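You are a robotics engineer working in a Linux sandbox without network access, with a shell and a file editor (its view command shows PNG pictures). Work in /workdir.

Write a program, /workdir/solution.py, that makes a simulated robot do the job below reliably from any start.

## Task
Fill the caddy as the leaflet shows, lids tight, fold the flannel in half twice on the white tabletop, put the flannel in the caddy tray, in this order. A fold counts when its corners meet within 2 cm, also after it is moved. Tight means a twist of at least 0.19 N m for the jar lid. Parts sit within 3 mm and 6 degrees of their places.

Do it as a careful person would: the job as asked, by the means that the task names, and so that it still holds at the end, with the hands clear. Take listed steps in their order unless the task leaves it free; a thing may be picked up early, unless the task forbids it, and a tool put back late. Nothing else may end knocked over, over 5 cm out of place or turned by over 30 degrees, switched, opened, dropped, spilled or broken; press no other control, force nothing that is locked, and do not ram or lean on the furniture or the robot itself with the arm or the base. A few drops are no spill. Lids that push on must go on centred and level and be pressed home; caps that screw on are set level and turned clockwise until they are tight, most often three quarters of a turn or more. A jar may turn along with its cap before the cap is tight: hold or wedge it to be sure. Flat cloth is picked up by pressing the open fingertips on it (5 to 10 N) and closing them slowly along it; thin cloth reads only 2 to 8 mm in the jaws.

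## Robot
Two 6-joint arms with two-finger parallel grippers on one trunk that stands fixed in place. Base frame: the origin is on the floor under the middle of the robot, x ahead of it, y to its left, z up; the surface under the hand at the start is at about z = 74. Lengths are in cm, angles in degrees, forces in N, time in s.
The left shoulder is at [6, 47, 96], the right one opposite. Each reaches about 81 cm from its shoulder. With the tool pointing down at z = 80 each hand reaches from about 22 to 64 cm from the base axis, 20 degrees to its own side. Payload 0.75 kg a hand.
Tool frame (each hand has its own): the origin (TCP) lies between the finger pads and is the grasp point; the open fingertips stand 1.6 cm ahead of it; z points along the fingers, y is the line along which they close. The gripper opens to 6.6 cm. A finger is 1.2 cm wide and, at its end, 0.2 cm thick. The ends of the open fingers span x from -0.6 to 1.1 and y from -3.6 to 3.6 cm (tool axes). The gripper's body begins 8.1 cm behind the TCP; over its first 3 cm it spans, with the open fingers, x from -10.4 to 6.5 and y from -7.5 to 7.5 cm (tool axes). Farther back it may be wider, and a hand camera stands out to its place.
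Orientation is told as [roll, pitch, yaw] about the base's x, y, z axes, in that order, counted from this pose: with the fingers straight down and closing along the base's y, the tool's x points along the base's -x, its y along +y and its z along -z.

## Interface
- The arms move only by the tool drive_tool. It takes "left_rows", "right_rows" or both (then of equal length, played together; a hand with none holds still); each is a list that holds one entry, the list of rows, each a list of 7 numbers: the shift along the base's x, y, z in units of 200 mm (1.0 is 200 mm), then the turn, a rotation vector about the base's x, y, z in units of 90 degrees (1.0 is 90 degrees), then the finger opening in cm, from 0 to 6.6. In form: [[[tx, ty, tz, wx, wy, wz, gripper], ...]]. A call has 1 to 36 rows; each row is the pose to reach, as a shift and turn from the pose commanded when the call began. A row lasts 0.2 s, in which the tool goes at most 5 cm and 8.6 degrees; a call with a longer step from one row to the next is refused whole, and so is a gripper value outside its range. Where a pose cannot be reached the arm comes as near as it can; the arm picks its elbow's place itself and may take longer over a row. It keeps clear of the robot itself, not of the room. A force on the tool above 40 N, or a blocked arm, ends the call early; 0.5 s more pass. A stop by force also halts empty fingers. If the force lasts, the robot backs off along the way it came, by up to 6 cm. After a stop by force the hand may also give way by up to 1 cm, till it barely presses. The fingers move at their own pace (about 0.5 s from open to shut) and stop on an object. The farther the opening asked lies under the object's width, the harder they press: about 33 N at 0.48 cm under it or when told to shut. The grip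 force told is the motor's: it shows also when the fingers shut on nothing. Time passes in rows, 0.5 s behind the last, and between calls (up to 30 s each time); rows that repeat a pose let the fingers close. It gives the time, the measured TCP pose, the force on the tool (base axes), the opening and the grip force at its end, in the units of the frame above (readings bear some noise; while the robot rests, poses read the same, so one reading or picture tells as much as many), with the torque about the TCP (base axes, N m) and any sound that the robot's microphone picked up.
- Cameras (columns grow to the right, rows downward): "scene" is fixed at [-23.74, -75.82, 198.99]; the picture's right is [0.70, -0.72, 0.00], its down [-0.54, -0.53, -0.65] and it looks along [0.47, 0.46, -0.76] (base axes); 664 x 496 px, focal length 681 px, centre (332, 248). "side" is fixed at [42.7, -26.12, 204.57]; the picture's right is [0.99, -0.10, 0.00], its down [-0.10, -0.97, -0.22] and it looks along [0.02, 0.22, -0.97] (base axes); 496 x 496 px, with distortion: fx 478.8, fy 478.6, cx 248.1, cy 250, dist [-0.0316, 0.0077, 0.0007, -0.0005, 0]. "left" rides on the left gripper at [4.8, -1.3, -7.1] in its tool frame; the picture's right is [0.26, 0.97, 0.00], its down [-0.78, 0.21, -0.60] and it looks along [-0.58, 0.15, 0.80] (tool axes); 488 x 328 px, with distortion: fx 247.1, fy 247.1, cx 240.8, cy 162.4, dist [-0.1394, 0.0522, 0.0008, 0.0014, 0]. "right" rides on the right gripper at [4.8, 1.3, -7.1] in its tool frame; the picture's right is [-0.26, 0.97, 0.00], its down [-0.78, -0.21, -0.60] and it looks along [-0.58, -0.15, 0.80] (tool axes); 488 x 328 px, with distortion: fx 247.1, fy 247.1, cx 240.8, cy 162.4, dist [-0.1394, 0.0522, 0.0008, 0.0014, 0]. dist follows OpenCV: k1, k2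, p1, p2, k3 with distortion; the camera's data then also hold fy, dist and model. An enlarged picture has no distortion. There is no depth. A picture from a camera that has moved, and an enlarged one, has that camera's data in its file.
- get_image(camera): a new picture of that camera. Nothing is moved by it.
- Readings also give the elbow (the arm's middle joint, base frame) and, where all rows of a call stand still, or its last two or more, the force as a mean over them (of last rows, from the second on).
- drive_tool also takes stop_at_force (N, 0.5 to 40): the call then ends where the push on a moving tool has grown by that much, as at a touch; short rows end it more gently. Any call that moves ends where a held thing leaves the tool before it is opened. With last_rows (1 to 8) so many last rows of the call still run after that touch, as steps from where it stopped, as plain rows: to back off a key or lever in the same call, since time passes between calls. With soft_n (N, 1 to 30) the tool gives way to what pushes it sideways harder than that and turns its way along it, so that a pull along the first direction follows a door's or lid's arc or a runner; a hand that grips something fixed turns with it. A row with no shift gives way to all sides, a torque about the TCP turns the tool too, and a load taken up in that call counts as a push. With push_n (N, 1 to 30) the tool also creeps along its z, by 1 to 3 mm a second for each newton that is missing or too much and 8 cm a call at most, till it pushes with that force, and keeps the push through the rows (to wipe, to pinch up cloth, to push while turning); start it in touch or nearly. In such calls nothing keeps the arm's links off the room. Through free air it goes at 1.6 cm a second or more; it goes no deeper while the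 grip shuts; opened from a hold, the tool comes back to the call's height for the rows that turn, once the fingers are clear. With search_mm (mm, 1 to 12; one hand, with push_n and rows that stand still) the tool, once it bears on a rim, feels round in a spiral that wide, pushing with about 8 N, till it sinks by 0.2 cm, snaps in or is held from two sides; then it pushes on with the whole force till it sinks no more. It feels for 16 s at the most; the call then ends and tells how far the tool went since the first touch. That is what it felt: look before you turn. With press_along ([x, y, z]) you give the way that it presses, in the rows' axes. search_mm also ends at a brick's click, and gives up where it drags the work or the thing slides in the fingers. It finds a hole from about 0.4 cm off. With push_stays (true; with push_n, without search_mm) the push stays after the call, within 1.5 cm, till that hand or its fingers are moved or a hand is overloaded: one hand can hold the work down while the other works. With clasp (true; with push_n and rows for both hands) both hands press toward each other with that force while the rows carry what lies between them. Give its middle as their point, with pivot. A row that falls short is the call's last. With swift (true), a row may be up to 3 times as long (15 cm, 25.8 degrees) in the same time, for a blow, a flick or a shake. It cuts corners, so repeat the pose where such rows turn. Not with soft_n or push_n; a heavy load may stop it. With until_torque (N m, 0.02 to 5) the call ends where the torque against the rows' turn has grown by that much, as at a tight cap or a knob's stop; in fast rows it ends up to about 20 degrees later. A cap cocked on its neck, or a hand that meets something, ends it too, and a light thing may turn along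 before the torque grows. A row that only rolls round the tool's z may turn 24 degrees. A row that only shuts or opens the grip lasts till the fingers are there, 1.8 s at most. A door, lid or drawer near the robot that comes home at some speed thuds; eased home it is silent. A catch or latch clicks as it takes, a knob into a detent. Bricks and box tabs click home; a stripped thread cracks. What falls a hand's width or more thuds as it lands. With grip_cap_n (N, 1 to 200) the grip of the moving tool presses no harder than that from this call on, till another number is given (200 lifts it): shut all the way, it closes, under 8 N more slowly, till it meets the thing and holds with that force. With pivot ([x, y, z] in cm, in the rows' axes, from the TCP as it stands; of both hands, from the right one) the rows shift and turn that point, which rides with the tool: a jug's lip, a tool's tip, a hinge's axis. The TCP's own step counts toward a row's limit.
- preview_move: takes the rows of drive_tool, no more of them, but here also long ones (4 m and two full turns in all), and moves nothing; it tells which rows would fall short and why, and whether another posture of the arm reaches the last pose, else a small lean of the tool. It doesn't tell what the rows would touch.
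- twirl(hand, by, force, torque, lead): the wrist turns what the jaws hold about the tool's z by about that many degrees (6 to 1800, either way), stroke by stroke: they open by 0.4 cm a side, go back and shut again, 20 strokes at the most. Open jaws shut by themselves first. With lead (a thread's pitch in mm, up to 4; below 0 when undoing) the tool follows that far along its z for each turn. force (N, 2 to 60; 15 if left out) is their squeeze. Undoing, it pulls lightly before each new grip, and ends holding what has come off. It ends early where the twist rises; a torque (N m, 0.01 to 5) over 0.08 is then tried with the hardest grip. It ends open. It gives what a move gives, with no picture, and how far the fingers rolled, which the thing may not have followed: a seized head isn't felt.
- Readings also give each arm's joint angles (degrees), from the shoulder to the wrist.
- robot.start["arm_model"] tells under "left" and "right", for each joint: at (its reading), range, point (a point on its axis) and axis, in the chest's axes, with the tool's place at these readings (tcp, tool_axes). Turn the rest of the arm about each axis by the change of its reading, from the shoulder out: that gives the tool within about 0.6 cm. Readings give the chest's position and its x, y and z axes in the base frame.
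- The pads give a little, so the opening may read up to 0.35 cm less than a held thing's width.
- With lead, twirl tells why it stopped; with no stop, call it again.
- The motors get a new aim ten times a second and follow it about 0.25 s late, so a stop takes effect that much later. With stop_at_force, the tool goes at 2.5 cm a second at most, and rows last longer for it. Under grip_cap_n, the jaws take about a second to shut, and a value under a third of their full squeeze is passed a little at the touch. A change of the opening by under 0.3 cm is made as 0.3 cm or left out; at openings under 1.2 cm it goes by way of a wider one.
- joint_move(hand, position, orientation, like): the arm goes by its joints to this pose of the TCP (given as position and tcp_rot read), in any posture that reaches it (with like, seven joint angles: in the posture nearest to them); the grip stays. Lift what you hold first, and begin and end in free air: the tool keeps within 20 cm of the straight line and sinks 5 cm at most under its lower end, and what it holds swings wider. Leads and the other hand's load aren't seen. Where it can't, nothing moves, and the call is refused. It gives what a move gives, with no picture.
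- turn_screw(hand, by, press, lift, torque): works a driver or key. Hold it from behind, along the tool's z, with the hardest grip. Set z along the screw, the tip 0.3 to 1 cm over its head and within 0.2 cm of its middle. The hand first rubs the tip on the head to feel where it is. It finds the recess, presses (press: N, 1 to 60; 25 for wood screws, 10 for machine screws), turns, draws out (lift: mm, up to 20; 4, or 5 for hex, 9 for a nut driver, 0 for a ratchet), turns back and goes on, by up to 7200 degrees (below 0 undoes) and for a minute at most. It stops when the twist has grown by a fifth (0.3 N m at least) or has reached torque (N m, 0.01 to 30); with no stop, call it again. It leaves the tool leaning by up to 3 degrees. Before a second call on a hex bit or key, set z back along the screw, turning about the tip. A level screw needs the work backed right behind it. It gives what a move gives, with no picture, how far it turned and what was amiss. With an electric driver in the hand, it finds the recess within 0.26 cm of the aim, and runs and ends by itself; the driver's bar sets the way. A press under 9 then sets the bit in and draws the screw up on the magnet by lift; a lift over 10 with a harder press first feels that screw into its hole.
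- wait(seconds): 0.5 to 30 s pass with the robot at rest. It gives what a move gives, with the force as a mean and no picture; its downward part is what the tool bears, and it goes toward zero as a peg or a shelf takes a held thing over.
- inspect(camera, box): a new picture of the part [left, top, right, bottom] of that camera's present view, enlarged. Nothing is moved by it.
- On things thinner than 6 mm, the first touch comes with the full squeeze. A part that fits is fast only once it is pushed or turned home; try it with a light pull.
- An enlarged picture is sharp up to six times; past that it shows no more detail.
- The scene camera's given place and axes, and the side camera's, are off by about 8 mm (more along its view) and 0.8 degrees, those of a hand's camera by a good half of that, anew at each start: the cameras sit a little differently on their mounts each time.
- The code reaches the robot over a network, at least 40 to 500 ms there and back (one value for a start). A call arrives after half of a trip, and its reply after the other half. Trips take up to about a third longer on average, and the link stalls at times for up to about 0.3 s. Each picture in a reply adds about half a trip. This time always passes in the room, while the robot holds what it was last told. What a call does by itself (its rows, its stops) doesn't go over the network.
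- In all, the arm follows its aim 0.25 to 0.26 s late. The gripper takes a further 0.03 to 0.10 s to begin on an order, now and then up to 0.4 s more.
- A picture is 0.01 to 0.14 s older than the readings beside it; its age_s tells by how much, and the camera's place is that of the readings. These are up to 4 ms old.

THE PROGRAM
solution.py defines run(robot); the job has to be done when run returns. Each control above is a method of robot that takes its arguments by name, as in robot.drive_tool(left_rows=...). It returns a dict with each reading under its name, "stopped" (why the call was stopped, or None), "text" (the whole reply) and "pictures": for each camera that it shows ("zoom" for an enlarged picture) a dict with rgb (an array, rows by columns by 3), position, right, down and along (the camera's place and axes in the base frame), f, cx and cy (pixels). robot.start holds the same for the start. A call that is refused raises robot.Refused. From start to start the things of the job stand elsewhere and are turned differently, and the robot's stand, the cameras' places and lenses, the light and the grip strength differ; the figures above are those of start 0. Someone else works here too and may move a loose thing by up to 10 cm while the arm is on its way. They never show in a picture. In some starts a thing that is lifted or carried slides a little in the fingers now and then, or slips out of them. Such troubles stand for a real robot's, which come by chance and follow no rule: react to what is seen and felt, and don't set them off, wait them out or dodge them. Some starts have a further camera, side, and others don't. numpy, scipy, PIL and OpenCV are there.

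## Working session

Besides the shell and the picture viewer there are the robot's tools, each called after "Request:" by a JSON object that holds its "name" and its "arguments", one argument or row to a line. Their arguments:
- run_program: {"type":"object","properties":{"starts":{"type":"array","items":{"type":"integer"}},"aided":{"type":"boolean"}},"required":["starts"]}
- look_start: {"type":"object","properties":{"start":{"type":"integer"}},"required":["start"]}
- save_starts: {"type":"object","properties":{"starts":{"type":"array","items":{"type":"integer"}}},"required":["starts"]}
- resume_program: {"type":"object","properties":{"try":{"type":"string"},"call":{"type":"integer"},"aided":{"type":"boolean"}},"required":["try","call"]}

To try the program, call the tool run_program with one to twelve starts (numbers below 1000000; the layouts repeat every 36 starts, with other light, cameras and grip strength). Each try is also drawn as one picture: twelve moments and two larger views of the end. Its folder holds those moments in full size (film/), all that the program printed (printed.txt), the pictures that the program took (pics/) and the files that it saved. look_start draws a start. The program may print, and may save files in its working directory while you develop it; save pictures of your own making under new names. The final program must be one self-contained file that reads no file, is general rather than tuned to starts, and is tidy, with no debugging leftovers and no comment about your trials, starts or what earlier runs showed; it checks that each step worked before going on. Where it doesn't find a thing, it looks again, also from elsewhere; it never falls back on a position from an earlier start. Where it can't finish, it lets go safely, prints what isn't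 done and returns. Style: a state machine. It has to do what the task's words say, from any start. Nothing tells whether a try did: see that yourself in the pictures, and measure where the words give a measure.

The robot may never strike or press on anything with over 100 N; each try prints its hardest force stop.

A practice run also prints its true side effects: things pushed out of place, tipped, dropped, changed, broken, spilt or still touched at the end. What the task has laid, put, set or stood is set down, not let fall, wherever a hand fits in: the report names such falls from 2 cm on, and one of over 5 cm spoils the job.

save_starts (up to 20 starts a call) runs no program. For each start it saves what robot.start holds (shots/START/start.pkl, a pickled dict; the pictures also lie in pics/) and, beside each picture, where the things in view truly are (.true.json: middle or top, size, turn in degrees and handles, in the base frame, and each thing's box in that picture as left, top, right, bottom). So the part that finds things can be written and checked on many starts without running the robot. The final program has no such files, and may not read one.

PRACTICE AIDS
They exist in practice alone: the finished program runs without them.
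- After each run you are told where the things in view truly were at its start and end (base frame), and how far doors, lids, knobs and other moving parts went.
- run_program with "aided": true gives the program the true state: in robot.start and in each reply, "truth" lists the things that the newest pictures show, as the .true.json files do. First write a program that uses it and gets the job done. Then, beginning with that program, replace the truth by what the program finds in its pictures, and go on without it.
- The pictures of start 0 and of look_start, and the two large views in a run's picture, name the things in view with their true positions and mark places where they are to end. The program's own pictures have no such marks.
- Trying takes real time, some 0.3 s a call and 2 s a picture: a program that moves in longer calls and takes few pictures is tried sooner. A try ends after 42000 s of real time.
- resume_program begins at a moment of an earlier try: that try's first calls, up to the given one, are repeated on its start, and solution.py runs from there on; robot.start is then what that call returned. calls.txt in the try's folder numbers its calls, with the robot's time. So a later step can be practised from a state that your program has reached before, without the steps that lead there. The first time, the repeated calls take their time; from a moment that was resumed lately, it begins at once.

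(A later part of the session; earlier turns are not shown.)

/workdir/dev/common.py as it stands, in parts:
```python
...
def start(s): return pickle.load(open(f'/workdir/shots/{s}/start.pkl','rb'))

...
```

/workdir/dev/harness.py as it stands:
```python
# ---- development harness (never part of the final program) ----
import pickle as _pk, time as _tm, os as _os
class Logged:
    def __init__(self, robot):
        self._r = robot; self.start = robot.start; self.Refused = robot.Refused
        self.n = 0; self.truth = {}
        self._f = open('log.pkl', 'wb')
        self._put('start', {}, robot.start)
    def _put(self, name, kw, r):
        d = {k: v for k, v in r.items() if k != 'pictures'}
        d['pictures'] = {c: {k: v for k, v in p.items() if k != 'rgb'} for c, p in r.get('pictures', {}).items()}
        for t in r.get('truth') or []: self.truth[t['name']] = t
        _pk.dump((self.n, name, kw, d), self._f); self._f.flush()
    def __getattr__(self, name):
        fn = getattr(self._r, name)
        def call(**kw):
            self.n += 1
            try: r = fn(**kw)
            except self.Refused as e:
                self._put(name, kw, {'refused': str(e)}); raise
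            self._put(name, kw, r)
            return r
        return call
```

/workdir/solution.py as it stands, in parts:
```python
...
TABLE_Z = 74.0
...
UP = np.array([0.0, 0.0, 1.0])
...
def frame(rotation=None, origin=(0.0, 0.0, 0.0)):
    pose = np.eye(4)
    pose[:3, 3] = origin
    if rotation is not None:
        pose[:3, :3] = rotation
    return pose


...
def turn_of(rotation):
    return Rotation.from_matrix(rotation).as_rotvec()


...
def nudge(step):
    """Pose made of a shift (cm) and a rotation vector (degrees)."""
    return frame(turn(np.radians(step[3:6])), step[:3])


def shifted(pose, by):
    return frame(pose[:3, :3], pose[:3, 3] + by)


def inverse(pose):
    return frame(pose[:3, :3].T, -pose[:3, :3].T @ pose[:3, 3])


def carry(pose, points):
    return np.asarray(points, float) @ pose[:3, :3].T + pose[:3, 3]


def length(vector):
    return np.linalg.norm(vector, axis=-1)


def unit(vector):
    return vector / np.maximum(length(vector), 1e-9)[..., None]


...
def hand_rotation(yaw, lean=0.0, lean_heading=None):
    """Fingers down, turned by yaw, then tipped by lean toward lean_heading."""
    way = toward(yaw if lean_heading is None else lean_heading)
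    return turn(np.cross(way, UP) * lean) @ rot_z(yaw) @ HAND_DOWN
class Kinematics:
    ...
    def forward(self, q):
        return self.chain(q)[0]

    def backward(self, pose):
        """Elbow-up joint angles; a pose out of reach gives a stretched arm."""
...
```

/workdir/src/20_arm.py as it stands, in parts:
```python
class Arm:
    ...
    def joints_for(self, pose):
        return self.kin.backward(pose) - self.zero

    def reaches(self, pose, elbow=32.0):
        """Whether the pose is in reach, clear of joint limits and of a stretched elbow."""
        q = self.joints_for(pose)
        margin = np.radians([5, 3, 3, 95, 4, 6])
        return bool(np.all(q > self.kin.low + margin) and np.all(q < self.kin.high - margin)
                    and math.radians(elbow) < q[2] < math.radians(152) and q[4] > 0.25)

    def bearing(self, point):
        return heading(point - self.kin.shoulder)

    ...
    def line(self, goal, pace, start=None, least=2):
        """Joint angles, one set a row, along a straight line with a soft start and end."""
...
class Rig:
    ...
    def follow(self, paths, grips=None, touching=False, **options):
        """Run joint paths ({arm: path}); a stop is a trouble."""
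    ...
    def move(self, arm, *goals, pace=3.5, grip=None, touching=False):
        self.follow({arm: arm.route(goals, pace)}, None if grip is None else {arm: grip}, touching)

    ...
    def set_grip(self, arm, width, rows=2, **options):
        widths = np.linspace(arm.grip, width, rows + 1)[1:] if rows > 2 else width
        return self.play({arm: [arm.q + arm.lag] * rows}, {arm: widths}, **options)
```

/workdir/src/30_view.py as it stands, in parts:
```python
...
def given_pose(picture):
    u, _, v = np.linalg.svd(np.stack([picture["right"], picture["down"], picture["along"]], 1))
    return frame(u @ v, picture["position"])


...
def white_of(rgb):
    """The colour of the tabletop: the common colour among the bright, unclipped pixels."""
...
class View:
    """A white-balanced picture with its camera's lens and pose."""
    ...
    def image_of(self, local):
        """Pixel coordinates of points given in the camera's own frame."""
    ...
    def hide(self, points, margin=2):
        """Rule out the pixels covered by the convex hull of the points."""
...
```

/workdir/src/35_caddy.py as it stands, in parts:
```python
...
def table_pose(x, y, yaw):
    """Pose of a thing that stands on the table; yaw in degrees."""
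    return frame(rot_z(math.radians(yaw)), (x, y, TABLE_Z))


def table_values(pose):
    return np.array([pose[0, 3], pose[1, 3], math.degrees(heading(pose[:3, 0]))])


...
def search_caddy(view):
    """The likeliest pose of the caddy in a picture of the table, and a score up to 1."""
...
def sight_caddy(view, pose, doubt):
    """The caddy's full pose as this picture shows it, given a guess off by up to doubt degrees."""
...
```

```bash
cd /workdir; cat > src/40_eyes.py <<'E'
# ---------------------------------------------------------------- cameras and calibration

def finger_points(width):
    """Corners of the two fingers, in the tool frame."""
    sections = ((1.6, 0.62, 0.25), (-5.0, 2.3, 2.9))
    return [np.array([(x, side * (width / 2 + y), z) for z, half, thick in sections
                      for x in (-half, half) for y in (0, thick)]) for side in (-1, 1)]


Sighting = namedtuple("Sighting", "camera q relative weight stand")


class Eyes:
    """Takes pictures, and keeps arms, cameras and caddy in one common frame."""

    ARM_SPREAD = np.array([1.2, 0.5, 0.5, 2.5, 2.5, 2.5, 0.35, 0.35, 0.4, 0.35, 0.35, 0.35])

    def __init__(self, rig):
        self.rig = rig
        pictures = rig.robot.start["pictures"]
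        self.arms = {arm.side: arm for arm in rig.arms}
        self.lenses = {name: View(picture, given_pose(picture), np.ones(3)) for name, picture in pictures.items()}
        self.white = {name: white_of(picture["rgb"]) for name, picture in pictures.items()}
        self.fixed = {name: given_pose(pictures[name]) for name in pictures if name not in self.arms}
        self.errors = np.zeros(24)
        self.sightings = []
        self.stands = []

    @property
    def caddy(self):
        return table_pose(*self.stands[-1])

    def camera_pose(self, camera):
        arm = self.arms.get(camera)
        return arm.pose @ arm.mount if arm else self.fixed[camera]

    def look(self, camera, at=None, radius=0.0):
        """A new picture; given a point and a radius, enlarged to show that ball."""
        box = None if at is None else self.box(camera, at, radius)
        if box:
            picture = self.rig.robot.inspect(camera=camera, box=box)["pictures"]["zoom"]
        else:
            picture = self.rig.robot.get_image(camera=camera)["pictures"][camera]
        arm = self.arms.get(camera)
        if arm:
            arm.q = arm.kin.backward(given_pose(picture) @ inverse(arm.given_mount))
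        view = View(picture, self.camera_pose(camera), self.white[camera])
        if arm:
            for finger in finger_points(arm.width):
                view.hide(carry(arm.pose, finger))
        return view

    def box(self, camera, at, radius):
        lens = self.lenses[camera]
        local = carry(inverse(self.camera_pose(camera)), at)
        half = max(lens.focal[0] * radius / max(local[2], 1.0), lens.size[1] / 12)
        if half > 0.45 * lens.size[1]:
            return None
        middle = np.clip(lens.image_of(local), half, lens.size - half)
        return [int(v) for v in (*(middle - half), *(middle + half))]

    def note(self, arm, view, fit):
        """Keep what a hand's picture of the caddy tells about the arm."""
        noise = np.linalg.inv(fit.information + 1e-2 * np.eye(6)) + np.diag([0.02] * 3 + [0.04] * 3) ** 2
        self.sightings.append(Sighting(arm.side, arm.q.copy(), inverse(view.pose) @ fit.pose,
                                       np.linalg.cholesky(np.linalg.inv(noise)).T, len(self.stands) - 1))

    def residuals(self, values, sightings):
        result = []
        for seen in sightings:
            arm = self.arms[seen.camera]
            errors = values[:12] if arm is self.rig.left else values[12:24]
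            camera = arm.kin.forward(seen.q + np.radians(errors[:6])) @ arm.given_mount @ nudge(errors[6:])
            off = inverse(camera @ seen.relative) @ table_pose(*values[24 + 3 * seen.stand:][:3])
            result.append(seen.weight @ np.append(off[:3, 3], np.degrees(cv2.Rodrigues(off[:3, :3])[0])))
        return np.array(result)

    def adjust(self):
        """Fit joint zeros, camera mounts and the caddy's stands to all sightings."""
        first = np.concatenate([self.errors, *self.stands])
        middle = np.where(np.arange(len(first)) < 24, 0.0, first)
        spread = np.concatenate([self.ARM_SPREAD, self.ARM_SPREAD, [3.0, 3.0, 6.0] * len(self.stands)])

        def cost(values):
            off = self.residuals(values, self.sightings)
            off = off / (1 + (length(off)[:, None] / 4) ** 2) ** 0.25
            return np.append(off, (values - middle) / spread)

        values = least_squares(cost, first, x_scale=spread, max_nfev=12).x
        self.errors, self.stands = values[:24], list(values[24:].reshape(-1, 3))
        for arm, errors in zip(self.rig.arms, self.errors.reshape(2, 12)):
            arm.zero, arm.mount = np.radians(errors[:6]), arm.given_mount @ nudge(errors[6:])
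        return length(self.residuals(values, self.sightings))


def aim_camera(arm, rotation, target, distance):
    """The hand's pose at which its camera sees the target ahead of the fingertips."""
    sight = rotation @ arm.mount[:3, :3] @ unit(np.array([0.0, -0.25, 1.0]))
    return frame(rotation, target - distance * sight - rotation @ arm.mount[:3, 3])


def calibration_poses(arm, caddy, count):
    """Poses that show the caddy to the hand's camera and differ as much as can be."""
    target, poses = carry(caddy, [0.0, -3.0, 2.0]), []
    outward = arm.bearing(target)
    near = arm.side == "right"
    for yaw in np.radians(np.arange(-100, 101, 20)) + outward:
        for lean in np.radians([0, 15, 30] if near else [0, 15, 30, 45]):
            for way in np.radians([-120, -60, 0, 60, 120] if lean else [0]) + outward:
                for distance in (22, 28, 36) if near else (30, 40, 50, 60):
                    pose = aim_camera(arm, hand_rotation(yaw, lean, way), target, distance)
                    x, y, z = pose[:3, 3] - TABLE_Z * UP
                    q = arm.joints_for(pose)
                    if (arm.reaches(pose, 40) and 15 < z < 32 and 20 < x < 44 + 0.3 * z and abs(q[3]) < 0.8
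                            and abs(q[5]) < 2.2 and pose[2, 0] > -0.2):
                        poses.append((q * [0.5, 1, 1, 2, 2, 1], pose))
    joints = np.array([q for q, _ in poses])
    chosen = [int(length(joints - joints.mean(0)).argmin())]
    while len(chosen) < count:
        chosen.append(int(length(joints[:, None] - joints[chosen]).min(1).argmax()))
    return [poses[k][1] for k in chosen[:1] + sorted(chosen[1:], key=lambda k: joints[k, 5])]
E
cat >> dev/harness.py <<'E'
_dbg = open('debug.txt', 'w')
def dbg(*a):
    with np.printoptions(precision=2, suppress=True, linewidth=200):
        print(*[round(float(x), 2) if isinstance(x, (float, np.floating)) else x for x in a], file=_dbg, flush=True)
E
cat > dev/calib0.py <<'E'
def park(rig,arm):
    p=(24,-76,102) if arm.side=='right' else (32,42,104); p=np.array(p,float)
    rig.move(arm,frame(hand_rotation(arm.bearing(p)),p),pace=4.5)
def calibrate(rig,eyes,sides=('left','right')):
    park(rig,rig.right)
    sc,pose=search_caddy(eyes.look('scene')); dbg('caddy',sc,table_values(pose)); eyes.stands.append(table_values(pose))
    for arm in rig.arms:
        if arm.side not in sides: continue
        for k,pose in enumerate(calibration_poses(arm,eyes.caddy,8)):
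            rig.move(arm,pose,pace=4.5); v=eyes.look(arm.side,carry(eyes.caddy,[0,0,2]),21+(5 if k<2 else 0))
            fit=sight_caddy(v,eyes.caddy,9 if k<2 else 5)
            if fit.support>.5 and fit.count>60: eyes.note(arm,v,fit); r=eyes.adjust()
            dbg(arm.side,k,arm.place,fit.support,fit.count,r.max(),eyes.stands[-1])
        if arm is rig.left: park(rig,arm)
    dbg(r); dbg(eyes.errors.reshape(2,12))
E
cat > dev/exp4.py <<'E'
def run(robot):
    robot=Logged(robot); T=robot.truth; rng=np.random.default_rng(1)
    rig=Rig(robot); eyes=Eyes(rig); calibrate(rig,eyes); dbg(T['caddy'])
    A=rig.right; store=[]
    for h in HOLES:
        p=carry(eyes.caddy,[*HOLES[h][:2],10]); goal=frame(hand_rotation(A.bearing(p)),p)
        rig.move(A,shifted(goal,4*UP),goal)
        for k in range(5):
            dbg(h,k,A.place-p,np.degrees(turn_of(A.pose[:3,:3]@goal[:3,:3].T))); rig.follow({A:A.line(goal,1.0,least=3)})
        rig.move(A,shifted(goal,-2.5*UP),pace=.6); dbg('down',A.place-p)
    p=carry(eyes.caddy,[0,4.6,9]); rig.move(A,aim_camera(A,hand_rotation(A.bearing(p)),carry(eyes.caddy,[0,2,1]),14))
    park(rig,A); A=rig.left
    p=np.array([40,20,90.]); rig.move(A,frame(hand_rotation(A.bearing(p)),p))
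    for g in (6.6,5.2,3.2,1.4): rig.set_grip(A,g,2); store.append(('finger',A.width,A.pose,eyes.look('left')))
    rig.set_grip(A,6.6)
    for n in ('soaking jar','ring sieve','silver wash bottle','eye loupe','ring brush','jar lid','bottle cap'):
        o=np.array(T[n]['centre']); az=A.bearing(o)
        for lean,dist in ((35,27),(0,22)):
            pose=aim_camera(A,hand_rotation(az,math.radians(lean)),o,dist); pose[2,3]=max(pose[2,3],86)
            if not A.reaches(pose): continue
            rig.move(A,shifted(A.pose,2*UP),pose); store.append((n,T[n],A.pose,eyes.look('left',o,T[n]['size'][2]/2+1.8)))
    _pk.dump([(a,b,c,vars(v)) for a,b,c,v in store],open('views.pkl','wb'))
E
cat src/*.py dev/harness.py dev/calib0.py dev/exp4.py > solution.py
```

```text
(no output)
```

Request:
{"name": "run_program", "arguments": {
  "starts": [26],
  "aided": true
}}

```text
start 26: the program ran to its end; ended at 163 s after 90 calls; force stops 0; side effects: none; picture: runs/008_start26/film.png
truly, at the start (base frame, cm): caddy middle [47.1, -30.4, 75.5], turned -90.0 degrees; soaking jar middle [28.0, 0.3, 76.8], turned -167.0 degrees; ring sieve middle [29.7, 24.1, 76.3], turned 88.0 degrees; silver wash bottle middle [51.5, 23.5, 78.5], turned -78.0 degrees; eye loupe middle [33.5, 35.8, 76.2], turned 126.0 degrees; ring brush middle [49.9, 37.4, 78.5], turned -67.0 degrees; jar lid middle [38.0, 47.1, 74.7], turned 103.0 degrees; bottle cap middle [58.4, 37.9, 75.0], turned -174.0 degrees; flannel middle [50.4, 3.6, 74.2], its own corners [[34.5, 16.7, 74.1], [36.8, -11.7, 74.3], [66.4, -9.6, 74.1], [64.2, 19.0, 74.1]], 97% lying open; white tabletop top [56.2, 7.5, 74.0], turned -90.0 degrees; caddy tray top [51.7, -30.3, 74.8], turned -90.0 degrees
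truly, at the end (base frame, cm): caddy middle [47.1, -30.4, 75.5], turned -90.0 degrees; soaking jar middle [28.0, 0.3, 76.8], turned -167.0 degrees; ring sieve middle [29.7, 24.1, 76.3], turned 88.0 degrees; silver wash bottle middle [51.5, 23.5, 78.5], turned -78.0 degrees; eye loupe middle [33.5, 35.8, 76.2], turned 126.0 degrees; ring brush middle [49.9, 37.4, 78.5], turned -67.0 degrees; jar lid middle [38.0, 47.1, 74.7], turned 103.0 degrees; bottle cap middle [58.4, 37.9, 75.0], turned -174.0 degrees; flannel middle [50.4, 3.6, 74.2], its own corners [[34.5, 16.7, 74.1], [36.8, -11.7, 74.3], [66.4, -9.6, 74.1], [64.2, 19.0, 74.1]], 97% lying open; white tabletop top [56.2, 7.5, 74.0], turned -90.0 degrees; caddy tray top [51.7, -30.3, 74.8], turned -90.0 degrees; supply carton middle [80.5, 47.0, 79.0], turned -87.0 degrees
```

```bash
cd /workdir && ls && ls src dev runs && cat runs/008_start26/debug.txt
```

```text
dev
pics
runs
shots
solution.py
src
start0
view
dev:
calib0.py
common.py
exp1.py
exp2.py
exp3.py
exp4.py
exp_base.py
harness.py
kin0.py
lib.py
mont.py
pnp0.py
rect.py
t1.py
t2.py
t3.py
t4.py
t5.py

runs:
003_start0
005_start0
005_start13
005_start3
006_start26
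007_start1
007_start16
007_start7
008_start26

src:
00_head.py
10_geometry.py
15_kinematics.py
20_arm.py
30_view.py
35_caddy.py
40_eyes.py
caddy 0.33 [ 48.6 -31.2 -88. ]
left 0 [43.01 -5.12 93.73] 1.0 204 0.28 [ 46.72 -30.27 -89.8 ]
left 1 [ 20.65 -13.95 104.46] 1.0 227 0.36 [ 46.67 -30.54 -89.67]
left 2 [ 27.34 -17.74  97.57] 1.0 227 0.62 [ 46.74 -30.42 -89.41]
left 3 [42.74  2.88 99.39] 1.0 219 0.69 [ 46.76 -30.34 -89.39]
left 4 [44.87 -7.32 96.53] 0.97 198 0.74 [ 46.77 -30.35 -89.42]
left 5 [45.13 -7.27 96.56] 0.98 200 0.74 [ 46.77 -30.34 -89.43]
left 6 [45.09 -7.23 96.49] 0.98 201 0.75 [ 46.77 -30.34 -89.44]
left 7 [ 42.45  11.39 104.68] 1.0 193 0.85 [ 46.8  -30.31 -89.36]
right 0 [ 35.   -31.12 102.44] 0.95 257 0.84 [ 47.48 -29.95 -88.83]
right 1 [ 35.63 -39.85  91.09] 0.97 210 0.92 [ 47.56 -29.86 -88.77]
right 2 [ 45.52 -35.76  94.53] 0.93 198 0.85 [ 47.42 -29.91 -88.89]
right 3 [ 45.14 -24.9  103.08] 0.94 258 1.19 [ 47.38 -29.86 -88.94]
right 4 [ 35.88 -30.26  94.01] 0.96 229 1.67 [ 47.38 -29.81 -88.95]
right 5 [ 43.04 -33.98  89.15] 0.98 142 1.49 [ 47.36 -29.78 -88.98]
right 6 [ 49.59 -25.63 102.67] 0.97 231 1.56 [ 47.36 -29.81 -88.97]
right 7 [ 35.08 -28.58  93.57] 0.91 188 5.65 [ 47.32 -29.85 -88.99]
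[0.71 0.64 0.65 0.88 0.57 0.6  0.24 0.89 1.31 1.43 0.96 1.   2.11 1.58 1.51 5.65]
[[ 0.43  0.    0.07  0.3   1.38 -3.12  0.24  0.29 -0.33 -0.11  0.29  0.12]
 [-0.94 -0.35  0.14  3.97 -1.16  4.7   0.1   0.12 -0.45  0.2  -0.52 -0.28]]
{'name': 'caddy', 'centre': [47.1, -30.4, 75.5], 'size': [20.4, 29.6, 3.0], 'yaw': -90.0, 'tilt': 0, 'foot_top_z': [74.0, 77.0]}
jar 0 [0.1  0.13 0.07] [ 0.04 -0.18 -0.35]
jar 1 [ 0.02  0.09 -0.07] [ 0.12  0.01 -0.26]
jar 2 [ 0.04  0.   -0.02] [-0.16 -0.12  0.05]
jar 3 [-0.13 -0.1   0.01] [-0.28  0.29  0.27]
jar 4 [ 0.1  -0.01  0.01] [ 0.12 -0.14 -0.06]
down [ 0.    0.03 -2.47]
bottle 0 [ 0.12 -0.01  0.11] [ 0.11 -0.03  0.22]
bottle 1 [ 0.08 -0.04 -0.09] [ 0.1  -0.03  0.1 ]
bottle 2 [-0.08  0.03 -0.12] [-0.07  0.23  0.11]
bottle 3 [-0.07  0.03 -0.02] [-0.01  0.16 -0.09]
bottle 4 [-0.07  0.01 -0.02] [-0.09  0.1   0.02]
down [ 0.04 -0.01 -2.49]
loupe 0 [-0.02  0.    0.04] [ 0.14 -0.13  0.18]
loupe 1 [-0.07 -0.03 -0.15] [0.03 0.36 0.19]
loupe 2 [ 0.   -0.07 -0.13] [-0.16  0.07  0.19]
loupe 3 [0.02 0.11 0.04] [ 0.06 -0.14 -0.01]
loupe 4 [ 0.01 -0.03  0.05] [ 0.02 -0.07  0.1 ]
down [-0.12 -0.   -2.54]
brush 0 [-0.09  0.11  0.02] [-0.09 -0.01  0.03]
brush 1 [-0.01  0.05 -0.09] [-0.06 -0.11  0.02]
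brush 2 [-0.02  0.06 -0.05] [-0.05  0.11  0.13]
brush 3 [0.11 0.1  0.05] [ 0.12 -0.47  0.11]
brush 4 [ 0.09 -0.01  0.04] [ 0.08 -0.39  0.11]
down [-0.13 -0.01 -2.5 ]
```

```bash
cd /workdir && cat src/00_head.py src/10_geometry.py src/15_kinematics.py src/20_arm.py
```

```text
"""Fill the care caddy, fold the flannel twice and lay it in the caddy's tray."""

import math
from collections import namedtuple

import cv2
import numpy as np
from scipy.optimize import least_squares
from scipy.spatial.transform import Rotation

TABLE_Z = 74.0


class Trouble(Exception):
    """A step did not work."""
# ---------------------------------------------------------------- geometry

UP = np.array([0.0, 0.0, 1.0])
HAND_DOWN = np.diag([-1.0, 1.0, -1.0])


def frame(rotation=None, origin=(0.0, 0.0, 0.0)):
    pose = np.eye(4)
    pose[:3, 3] = origin
    if rotation is not None:
        pose[:3, :3] = rotation
    return pose


def turn(vector):
    """Rotation matrix of a rotation vector in radians."""
    return cv2.Rodrigues(np.asarray(vector, float))[0]


def turn_of(rotation):
    return Rotation.from_matrix(rotation).as_rotvec()


def rot_x(angle):
    c, s = math.cos(angle), math.sin(angle)
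    return np.array([[1, 0, 0], [0, c, -s], [0, s, c]])


def rot_y(angle):
    c, s = math.cos(angle), math.sin(angle)
    return np.array([[c, 0, s], [0, 1, 0], [-s, 0, c]])


def rot_z(angle):
    c, s = math.cos(angle), math.sin(angle)
    return np.array([[c, -s, 0], [s, c, 0], [0, 0, 1]])


def nudge(step):
    """Pose made of a shift (cm) and a rotation vector (degrees)."""
    return frame(turn(np.radians(step[3:6])), step[:3])


def shifted(pose, by):
    return frame(pose[:3, :3], pose[:3, 3] + by)


def inverse(pose):
    return frame(pose[:3, :3].T, -pose[:3, :3].T @ pose[:3, 3])


def carry(pose, points):
    return np.asarray(points, float) @ pose[:3, :3].T + pose[:3, 3]


def length(vector):
    return np.linalg.norm(vector, axis=-1)


def unit(vector):
    return vector / np.maximum(length(vector), 1e-9)[..., None]


def heading(vector):
    return math.atan2(vector[1], vector[0])


def toward(angle):
    return np.array([math.cos(angle), math.sin(angle), 0.0])


def at_height(point, z):
    return np.array([point[0], point[1], z], float)


def wrap(angle):
    return (angle + math.pi) % (2 * math.pi) - math.pi


def angle_between(a, b):
    return math.degrees(math.acos(np.clip(np.dot(unit(a), unit(b)), -1, 1)))


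def swing(a, b):
    """Rotation vector of the shortest turn from direction a to direction b."""
    return unit(np.cross(a, b)) * math.radians(angle_between(a, b))


def hand_rotation(yaw, lean=0.0, lean_heading=None):
    """Fingers down, turned by yaw, then tipped by lean toward lean_heading."""
    way = toward(yaw if lean_heading is None else lean_heading)
    return turn(np.cross(way, UP) * lean) @ rot_z(yaw) @ HAND_DOWN
class Kinematics:
    """A six-joint arm: waist, shoulder, elbow and a roll-pitch-roll wrist."""

    FLANGE = np.array([[0.0, 0.0, 1.0], [0.0, 1.0, 0.0], [-1.0, 0.0, 0.0]])

    def __init__(self, model, chest):
        points = np.array(model["point"])
        self.shoulder = points[1] + chest
        upper = points[3] - points[1]
        self.upper = length(upper)
        self.bend = math.atan2(length(upper[:2]), upper[2]) - math.radians(model["at"][1])
        self.fore = length(points[5] - points[3])
        self.hand = length(np.array(model["tcp"]) - points[5])
        limits = np.radians(np.delete(model["range"], 2, axis=0))
        self.low, self.high = limits[:, 0], limits[:, 1]

    def chain(self, q):
        """The tool's pose, the joints' axes and a point on each axis."""
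        waist = rot_z(q[0])
        elbow = self.shoulder + waist @ rot_y(q[1] + self.bend)[:, 2] * self.upper
        forearm = waist @ rot_y(q[1] + q[2] - math.pi / 2)
        wrist = elbow + forearm[:, 0] * self.fore
        hand = forearm @ rot_x(q[3]) @ rot_y(q[4])
        pose = frame(hand @ rot_x(q[5]) @ self.FLANGE, wrist + hand[:, 0] * self.hand)
        axes = np.array([UP, waist[:, 1], waist[:, 1], forearm[:, 0], hand[:, 1], hand[:, 0]])
        return pose, axes, np.array([self.shoulder, self.shoulder, elbow, wrist, wrist, wrist])

    def forward(self, q):
        return self.chain(q)[0]

    def backward(self, pose):
        """Elbow-up joint angles; a pose out of reach gives a stretched arm."""
        wrist = pose[:3, 3] - pose[:3, 2] * self.hand - self.shoulder
        span = min(length(wrist), self.upper + self.fore - 1e-6)
        rise = math.atan2(length(wrist[:2]), wrist[2])
        a, b = self.upper, self.fore
        at_shoulder = math.acos(np.clip((a * a + span * span - b * b) / (2 * a * span), -1, 1))
        at_elbow = math.acos(np.clip((span * span - a * a - b * b) / (2 * a * b), -1, 1))
        q = [heading(wrist), rise - at_shoulder - self.bend, at_elbow + self.bend]
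        w = (rot_z(q[0]) @ rot_y(q[1] + q[2] - math.pi / 2)).T @ pose[:3, :3] @ self.FLANGE.T
        return np.array(q + [math.atan2(w[1, 0], -w[2, 0]), math.acos(np.clip(w[0, 0], -1, 1)),
                             math.atan2(w[0, 1], w[0, 2])])

    def torques(self, q, force, point=None):
        """Joint torques (N m) from a force (N) at a point of the hand."""
        pose, axes, pivots = self.chain(q)
        point = pose[:3, 3] if point is None else point
        return (axes * np.cross((point - pivots) / 100, force)).sum(1)
class Arm:
    """One arm: where it truly is, and which commands take it to a pose.

    The joints read off by constant angles (zero) and the camera sits a little
    off its given place (mount); both are found by calibration. Each joint also
    rests beside its command, by its sag under gravity and by its friction.
    """

    OPEN = 6.6
    SAG = np.radians([0.0, 0.14, 0.11, 0.42, 0.40, 0.0])
    FRICTION = np.radians([0.14, 0.19, 0.10, 0.15, 0.18, 0.16])
    LOAD_FRICTION = np.radians([0.0, 0.08, 0.08, 0.0, 0.0, 0.0])

    def __init__(self, side, start):
        self.side = side
        self.kin = Kinematics(start["arm_model"][side], np.array(start["chest position"]))
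        self.read(start)
        self.zero = np.zeros(6)
        self.given_mount = inverse(self.kin.forward(self.q)) @ given_pose(start["pictures"][side])
        self.mount = self.given_mount
        self.lag = self.slack(self.q)[0]
        self.grip = self.OPEN

    def read(self, reply):
        side = self.side
        turned = Rotation.from_euler("xyz", reply[side + "_tcp_rot"], degrees=True).as_matrix()
        self.q = self.kin.backward(frame(turned @ HAND_DOWN, reply[side + "_position"]))
        self.width = reply[side + "_grip_width"]
        self.force = np.array(reply.get(side + "_mean force") or reply[side + "_contact_force"])

    @property
    def pose(self):
        return self.pose_at(self.q)

    @property
    def place(self):
        return self.pose[:3, 3]

    def pose_at(self, q):
        return self.kin.forward(q + self.zero)

    def joints_for(self, pose):
        return self.kin.backward(pose) - self.zero

    def reaches(self, pose, elbow=32.0):
        """Whether the pose is in reach, clear of joint limits and of a stretched elbow."""
        q = self.joints_for(pose)
        margin = np.radians([5, 3, 3, 95, 4, 6])
        return bool(np.all(q > self.kin.low + margin) and np.all(q < self.kin.high - margin)
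                    and math.radians(elbow) < q[2] < math.radians(152) and q[4] > 0.25)

    def bearing(self, point):
        return heading(point - self.kin.shoulder)

    def slack(self, q):
        """Middle and half width of the band in which a command moves no joint."""
        pose, axes, pivots = self.kin.chain(q)
        weights = ((7.8, (pivots[1] + pivots[2]) / 2, 2), (7.8, (pivots[2] + pivots[3]) / 2, 3),
                   (8.8, pivots[4] + 9.0 * pose[:3, 2] - 1.5 * pose[:3, 0], 6))
        load = np.zeros(6)
        for weight, point, joints in weights:
            load[:joints] += (axes * np.cross((point - pivots) / 100, -weight * UP)).sum(1)[:joints]
        return -self.SAG * load, self.FRICTION + self.LOAD_FRICTION * np.abs(load)

    def line(self, goal, pace, start=None, least=2):
        """Joint angles, one set a row, along a straight line with a soft start and end."""
        q0 = self.q if start is None else start
        q1, begin = self.joints_for(goal), self.pose_at(q0)
        shift = goal[:3, 3] - begin[:3, 3]
        tip = swing(begin[:3, 2], goal[:3, 2])
        turning = math.degrees(length(tip) + abs(q1[5] - q0[5]) / 2)
        count = max(least, math.ceil(1.3 * max(length(shift) / pace, turning / min(7.0, 3 * pace))))
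        steps = np.minimum(np.minimum(np.arange(1, count + 1), np.arange(count, 0, -1)),
                           max(1.0, count / 4))
        path = []
        for part in np.cumsum(steps) / steps.sum():
            pose = frame(turn(tip * part) @ begin[:3, :3], begin[:3, 3] + shift * part)
            path.append(np.append(self.joints_for(pose)[:5], q0[5] + (q1[5] - q0[5]) * part))
        return path

    def route(self, goals, pace):
        path = []
        for goal in goals:
            path += self.line(goal, pace, path[-1] if path else None)
        return path

    def commands(self, path):
        """Joint commands that make the joints follow the path despite sag and friction."""
        middle, half = self.slack(self.q)
        side = np.clip((self.lag - middle) / half, -1, 1)
        result, before = [], self.q
        for q in path:
            side = np.clip(side + (q - before) / math.radians(0.04), -1, 1)
            middle, half = self.slack(q)
            result.append(q + middle + half * side)
            before = q
        return result

    def relax(self, gain):
        """In free air the lag lies within the slack: draw the estimate toward it."""
        middle, half = self.slack(self.q)
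        self.lag += gain * (np.clip(self.lag, middle - half, middle + half) - self.lag)


class Rig:
    """Both arms, and the calls that move them."""

    def __init__(self, robot):
        self.robot = robot
        self.left = Arm("left", robot.start)
        self.right = Arm("right", robot.start)
        self.arms = (self.left, self.right)

    def other(self, arm):
        return self.right if arm is self.left else self.left

    def call(self, name, **arguments):
        aims = [arm.q + arm.lag for arm in self.arms]
        reply = getattr(self.robot, name)(**arguments)
        for arm, aim in zip(self.arms, aims):
            arm.read(reply)
            arm.lag = aim - arm.q
        return reply

    def play(self, commands, grips=None, **options):
        """Send joint commands ({arm: one a row}); returns why the arms stopped early, or None."""
        arms = list(commands)
        count = max(len(commands[arm]) for arm in arms)
        tracks = {}
        for arm in arms:
            grip = np.atleast_1d((grips or {}).get(arm, arm.grip))
            tracks[arm] = np.array([np.append(commands[arm][min(k, len(commands[arm]) - 1)],
                                              grip[min(k, len(grip) - 1)]) for k in range(count)])
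        tracks = self.subdivide(tracks)
        while len(tracks[arms[0]]):
            rows = {arm: self.rows(arm, tracks[arm][:36]) for arm in arms}
            count = min(len(some) for some in rows.values())
            reply = self.call("drive_tool", **{arm.side + "_rows": [rows[arm][:count]] for arm in arms},
                              **options)
            for arm in arms:
                arm.grip = float(tracks[arm][count - 1, 6])
                arm.lag = tracks[arm][count - 1, :6] - arm.q
                tracks[arm] = tracks[arm][count:]
            if reply["stopped"]:
                for arm in arms:
                    arm.lag = np.zeros(6)
                return reply["stopped"]
        return None

    @staticmethod
    def subdivide(tracks):
        """Put in rows wherever a step would be longer than the robot takes."""
        last = {arm: np.append(arm.q + arm.lag, tracks[arm][0, 6]) for arm in tracks}
        result = {arm: [] for arm in tracks}
        for rows in zip(*tracks.values()):
            need = 1
            for arm, row in zip(tracks, rows):
                step = inverse(arm.kin.forward(last[arm])) @ arm.kin.forward(row)
                need = max(need, math.ceil(length(step[:3, 3]) / 4.6),
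                           math.ceil(math.degrees(length(turn_of(step[:3, :3]))) / 8.0))
            for arm, row in zip(tracks, rows):
                result[arm] += list(np.linspace(last[arm], row, need + 1)[1:])
                last[arm] = row
        return {arm: np.array(rows) for arm, rows in result.items()}

    @staticmethod
    def rows(arm, track):
        """The track's first rows, as far as they stay within a half turn."""
        base, rows = arm.kin.forward(arm.q + arm.lag), []
        for row in track:
            pose = arm.kin.forward(row)
            turned = np.degrees(turn_of(pose[:3, :3] @ base[:3, :3].T))
            if length(turned) > 170:
                break
            rows.append([float(v) for v in (*(pose[:3, 3] - base[:3, 3]) / 20, *turned / 90,
                                            np.clip(row[6], 0, Arm.OPEN))])
        return rows

    def follow(self, paths, grips=None, touching=False, **options):
        """Run joint paths ({arm: path}); a stop is a trouble."""
        stop = self.play({arm: arm.commands(path) for arm, path in paths.items()}, grips, **options)
        if stop:
            raise Trouble(stop)
        if not touching:
            for arm in paths:
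                arm.relax(0.6)

    def move(self, arm, *goals, pace=3.5, grip=None, touching=False):
        self.follow({arm: arm.route(goals, pace)}, None if grip is None else {arm: grip}, touching)

    def settle(self, arm, goal, tip=0.0, within=0.05, tries=6):
        """Correct the hand until the point that far ahead of the TCP is on its goal."""
        for attempt in range(tries + 1):
            miss = carry(goal, tip * UP) - carry(arm.pose, tip * UP)
            if (length(miss[:2]) < within and abs(miss[2]) < 3 * within) or attempt == tries:
                return length(miss[:2])
            self.follow({arm: arm.line(goal, 1.0, least=3)})

    def set_grip(self, arm, width, rows=2, **options):
        widths = np.linspace(arm.grip, width, rows + 1)[1:] if rows > 2 else width
        return self.play({arm: [arm.q + arm.lag] * rows}, {arm: widths}, **options)
```

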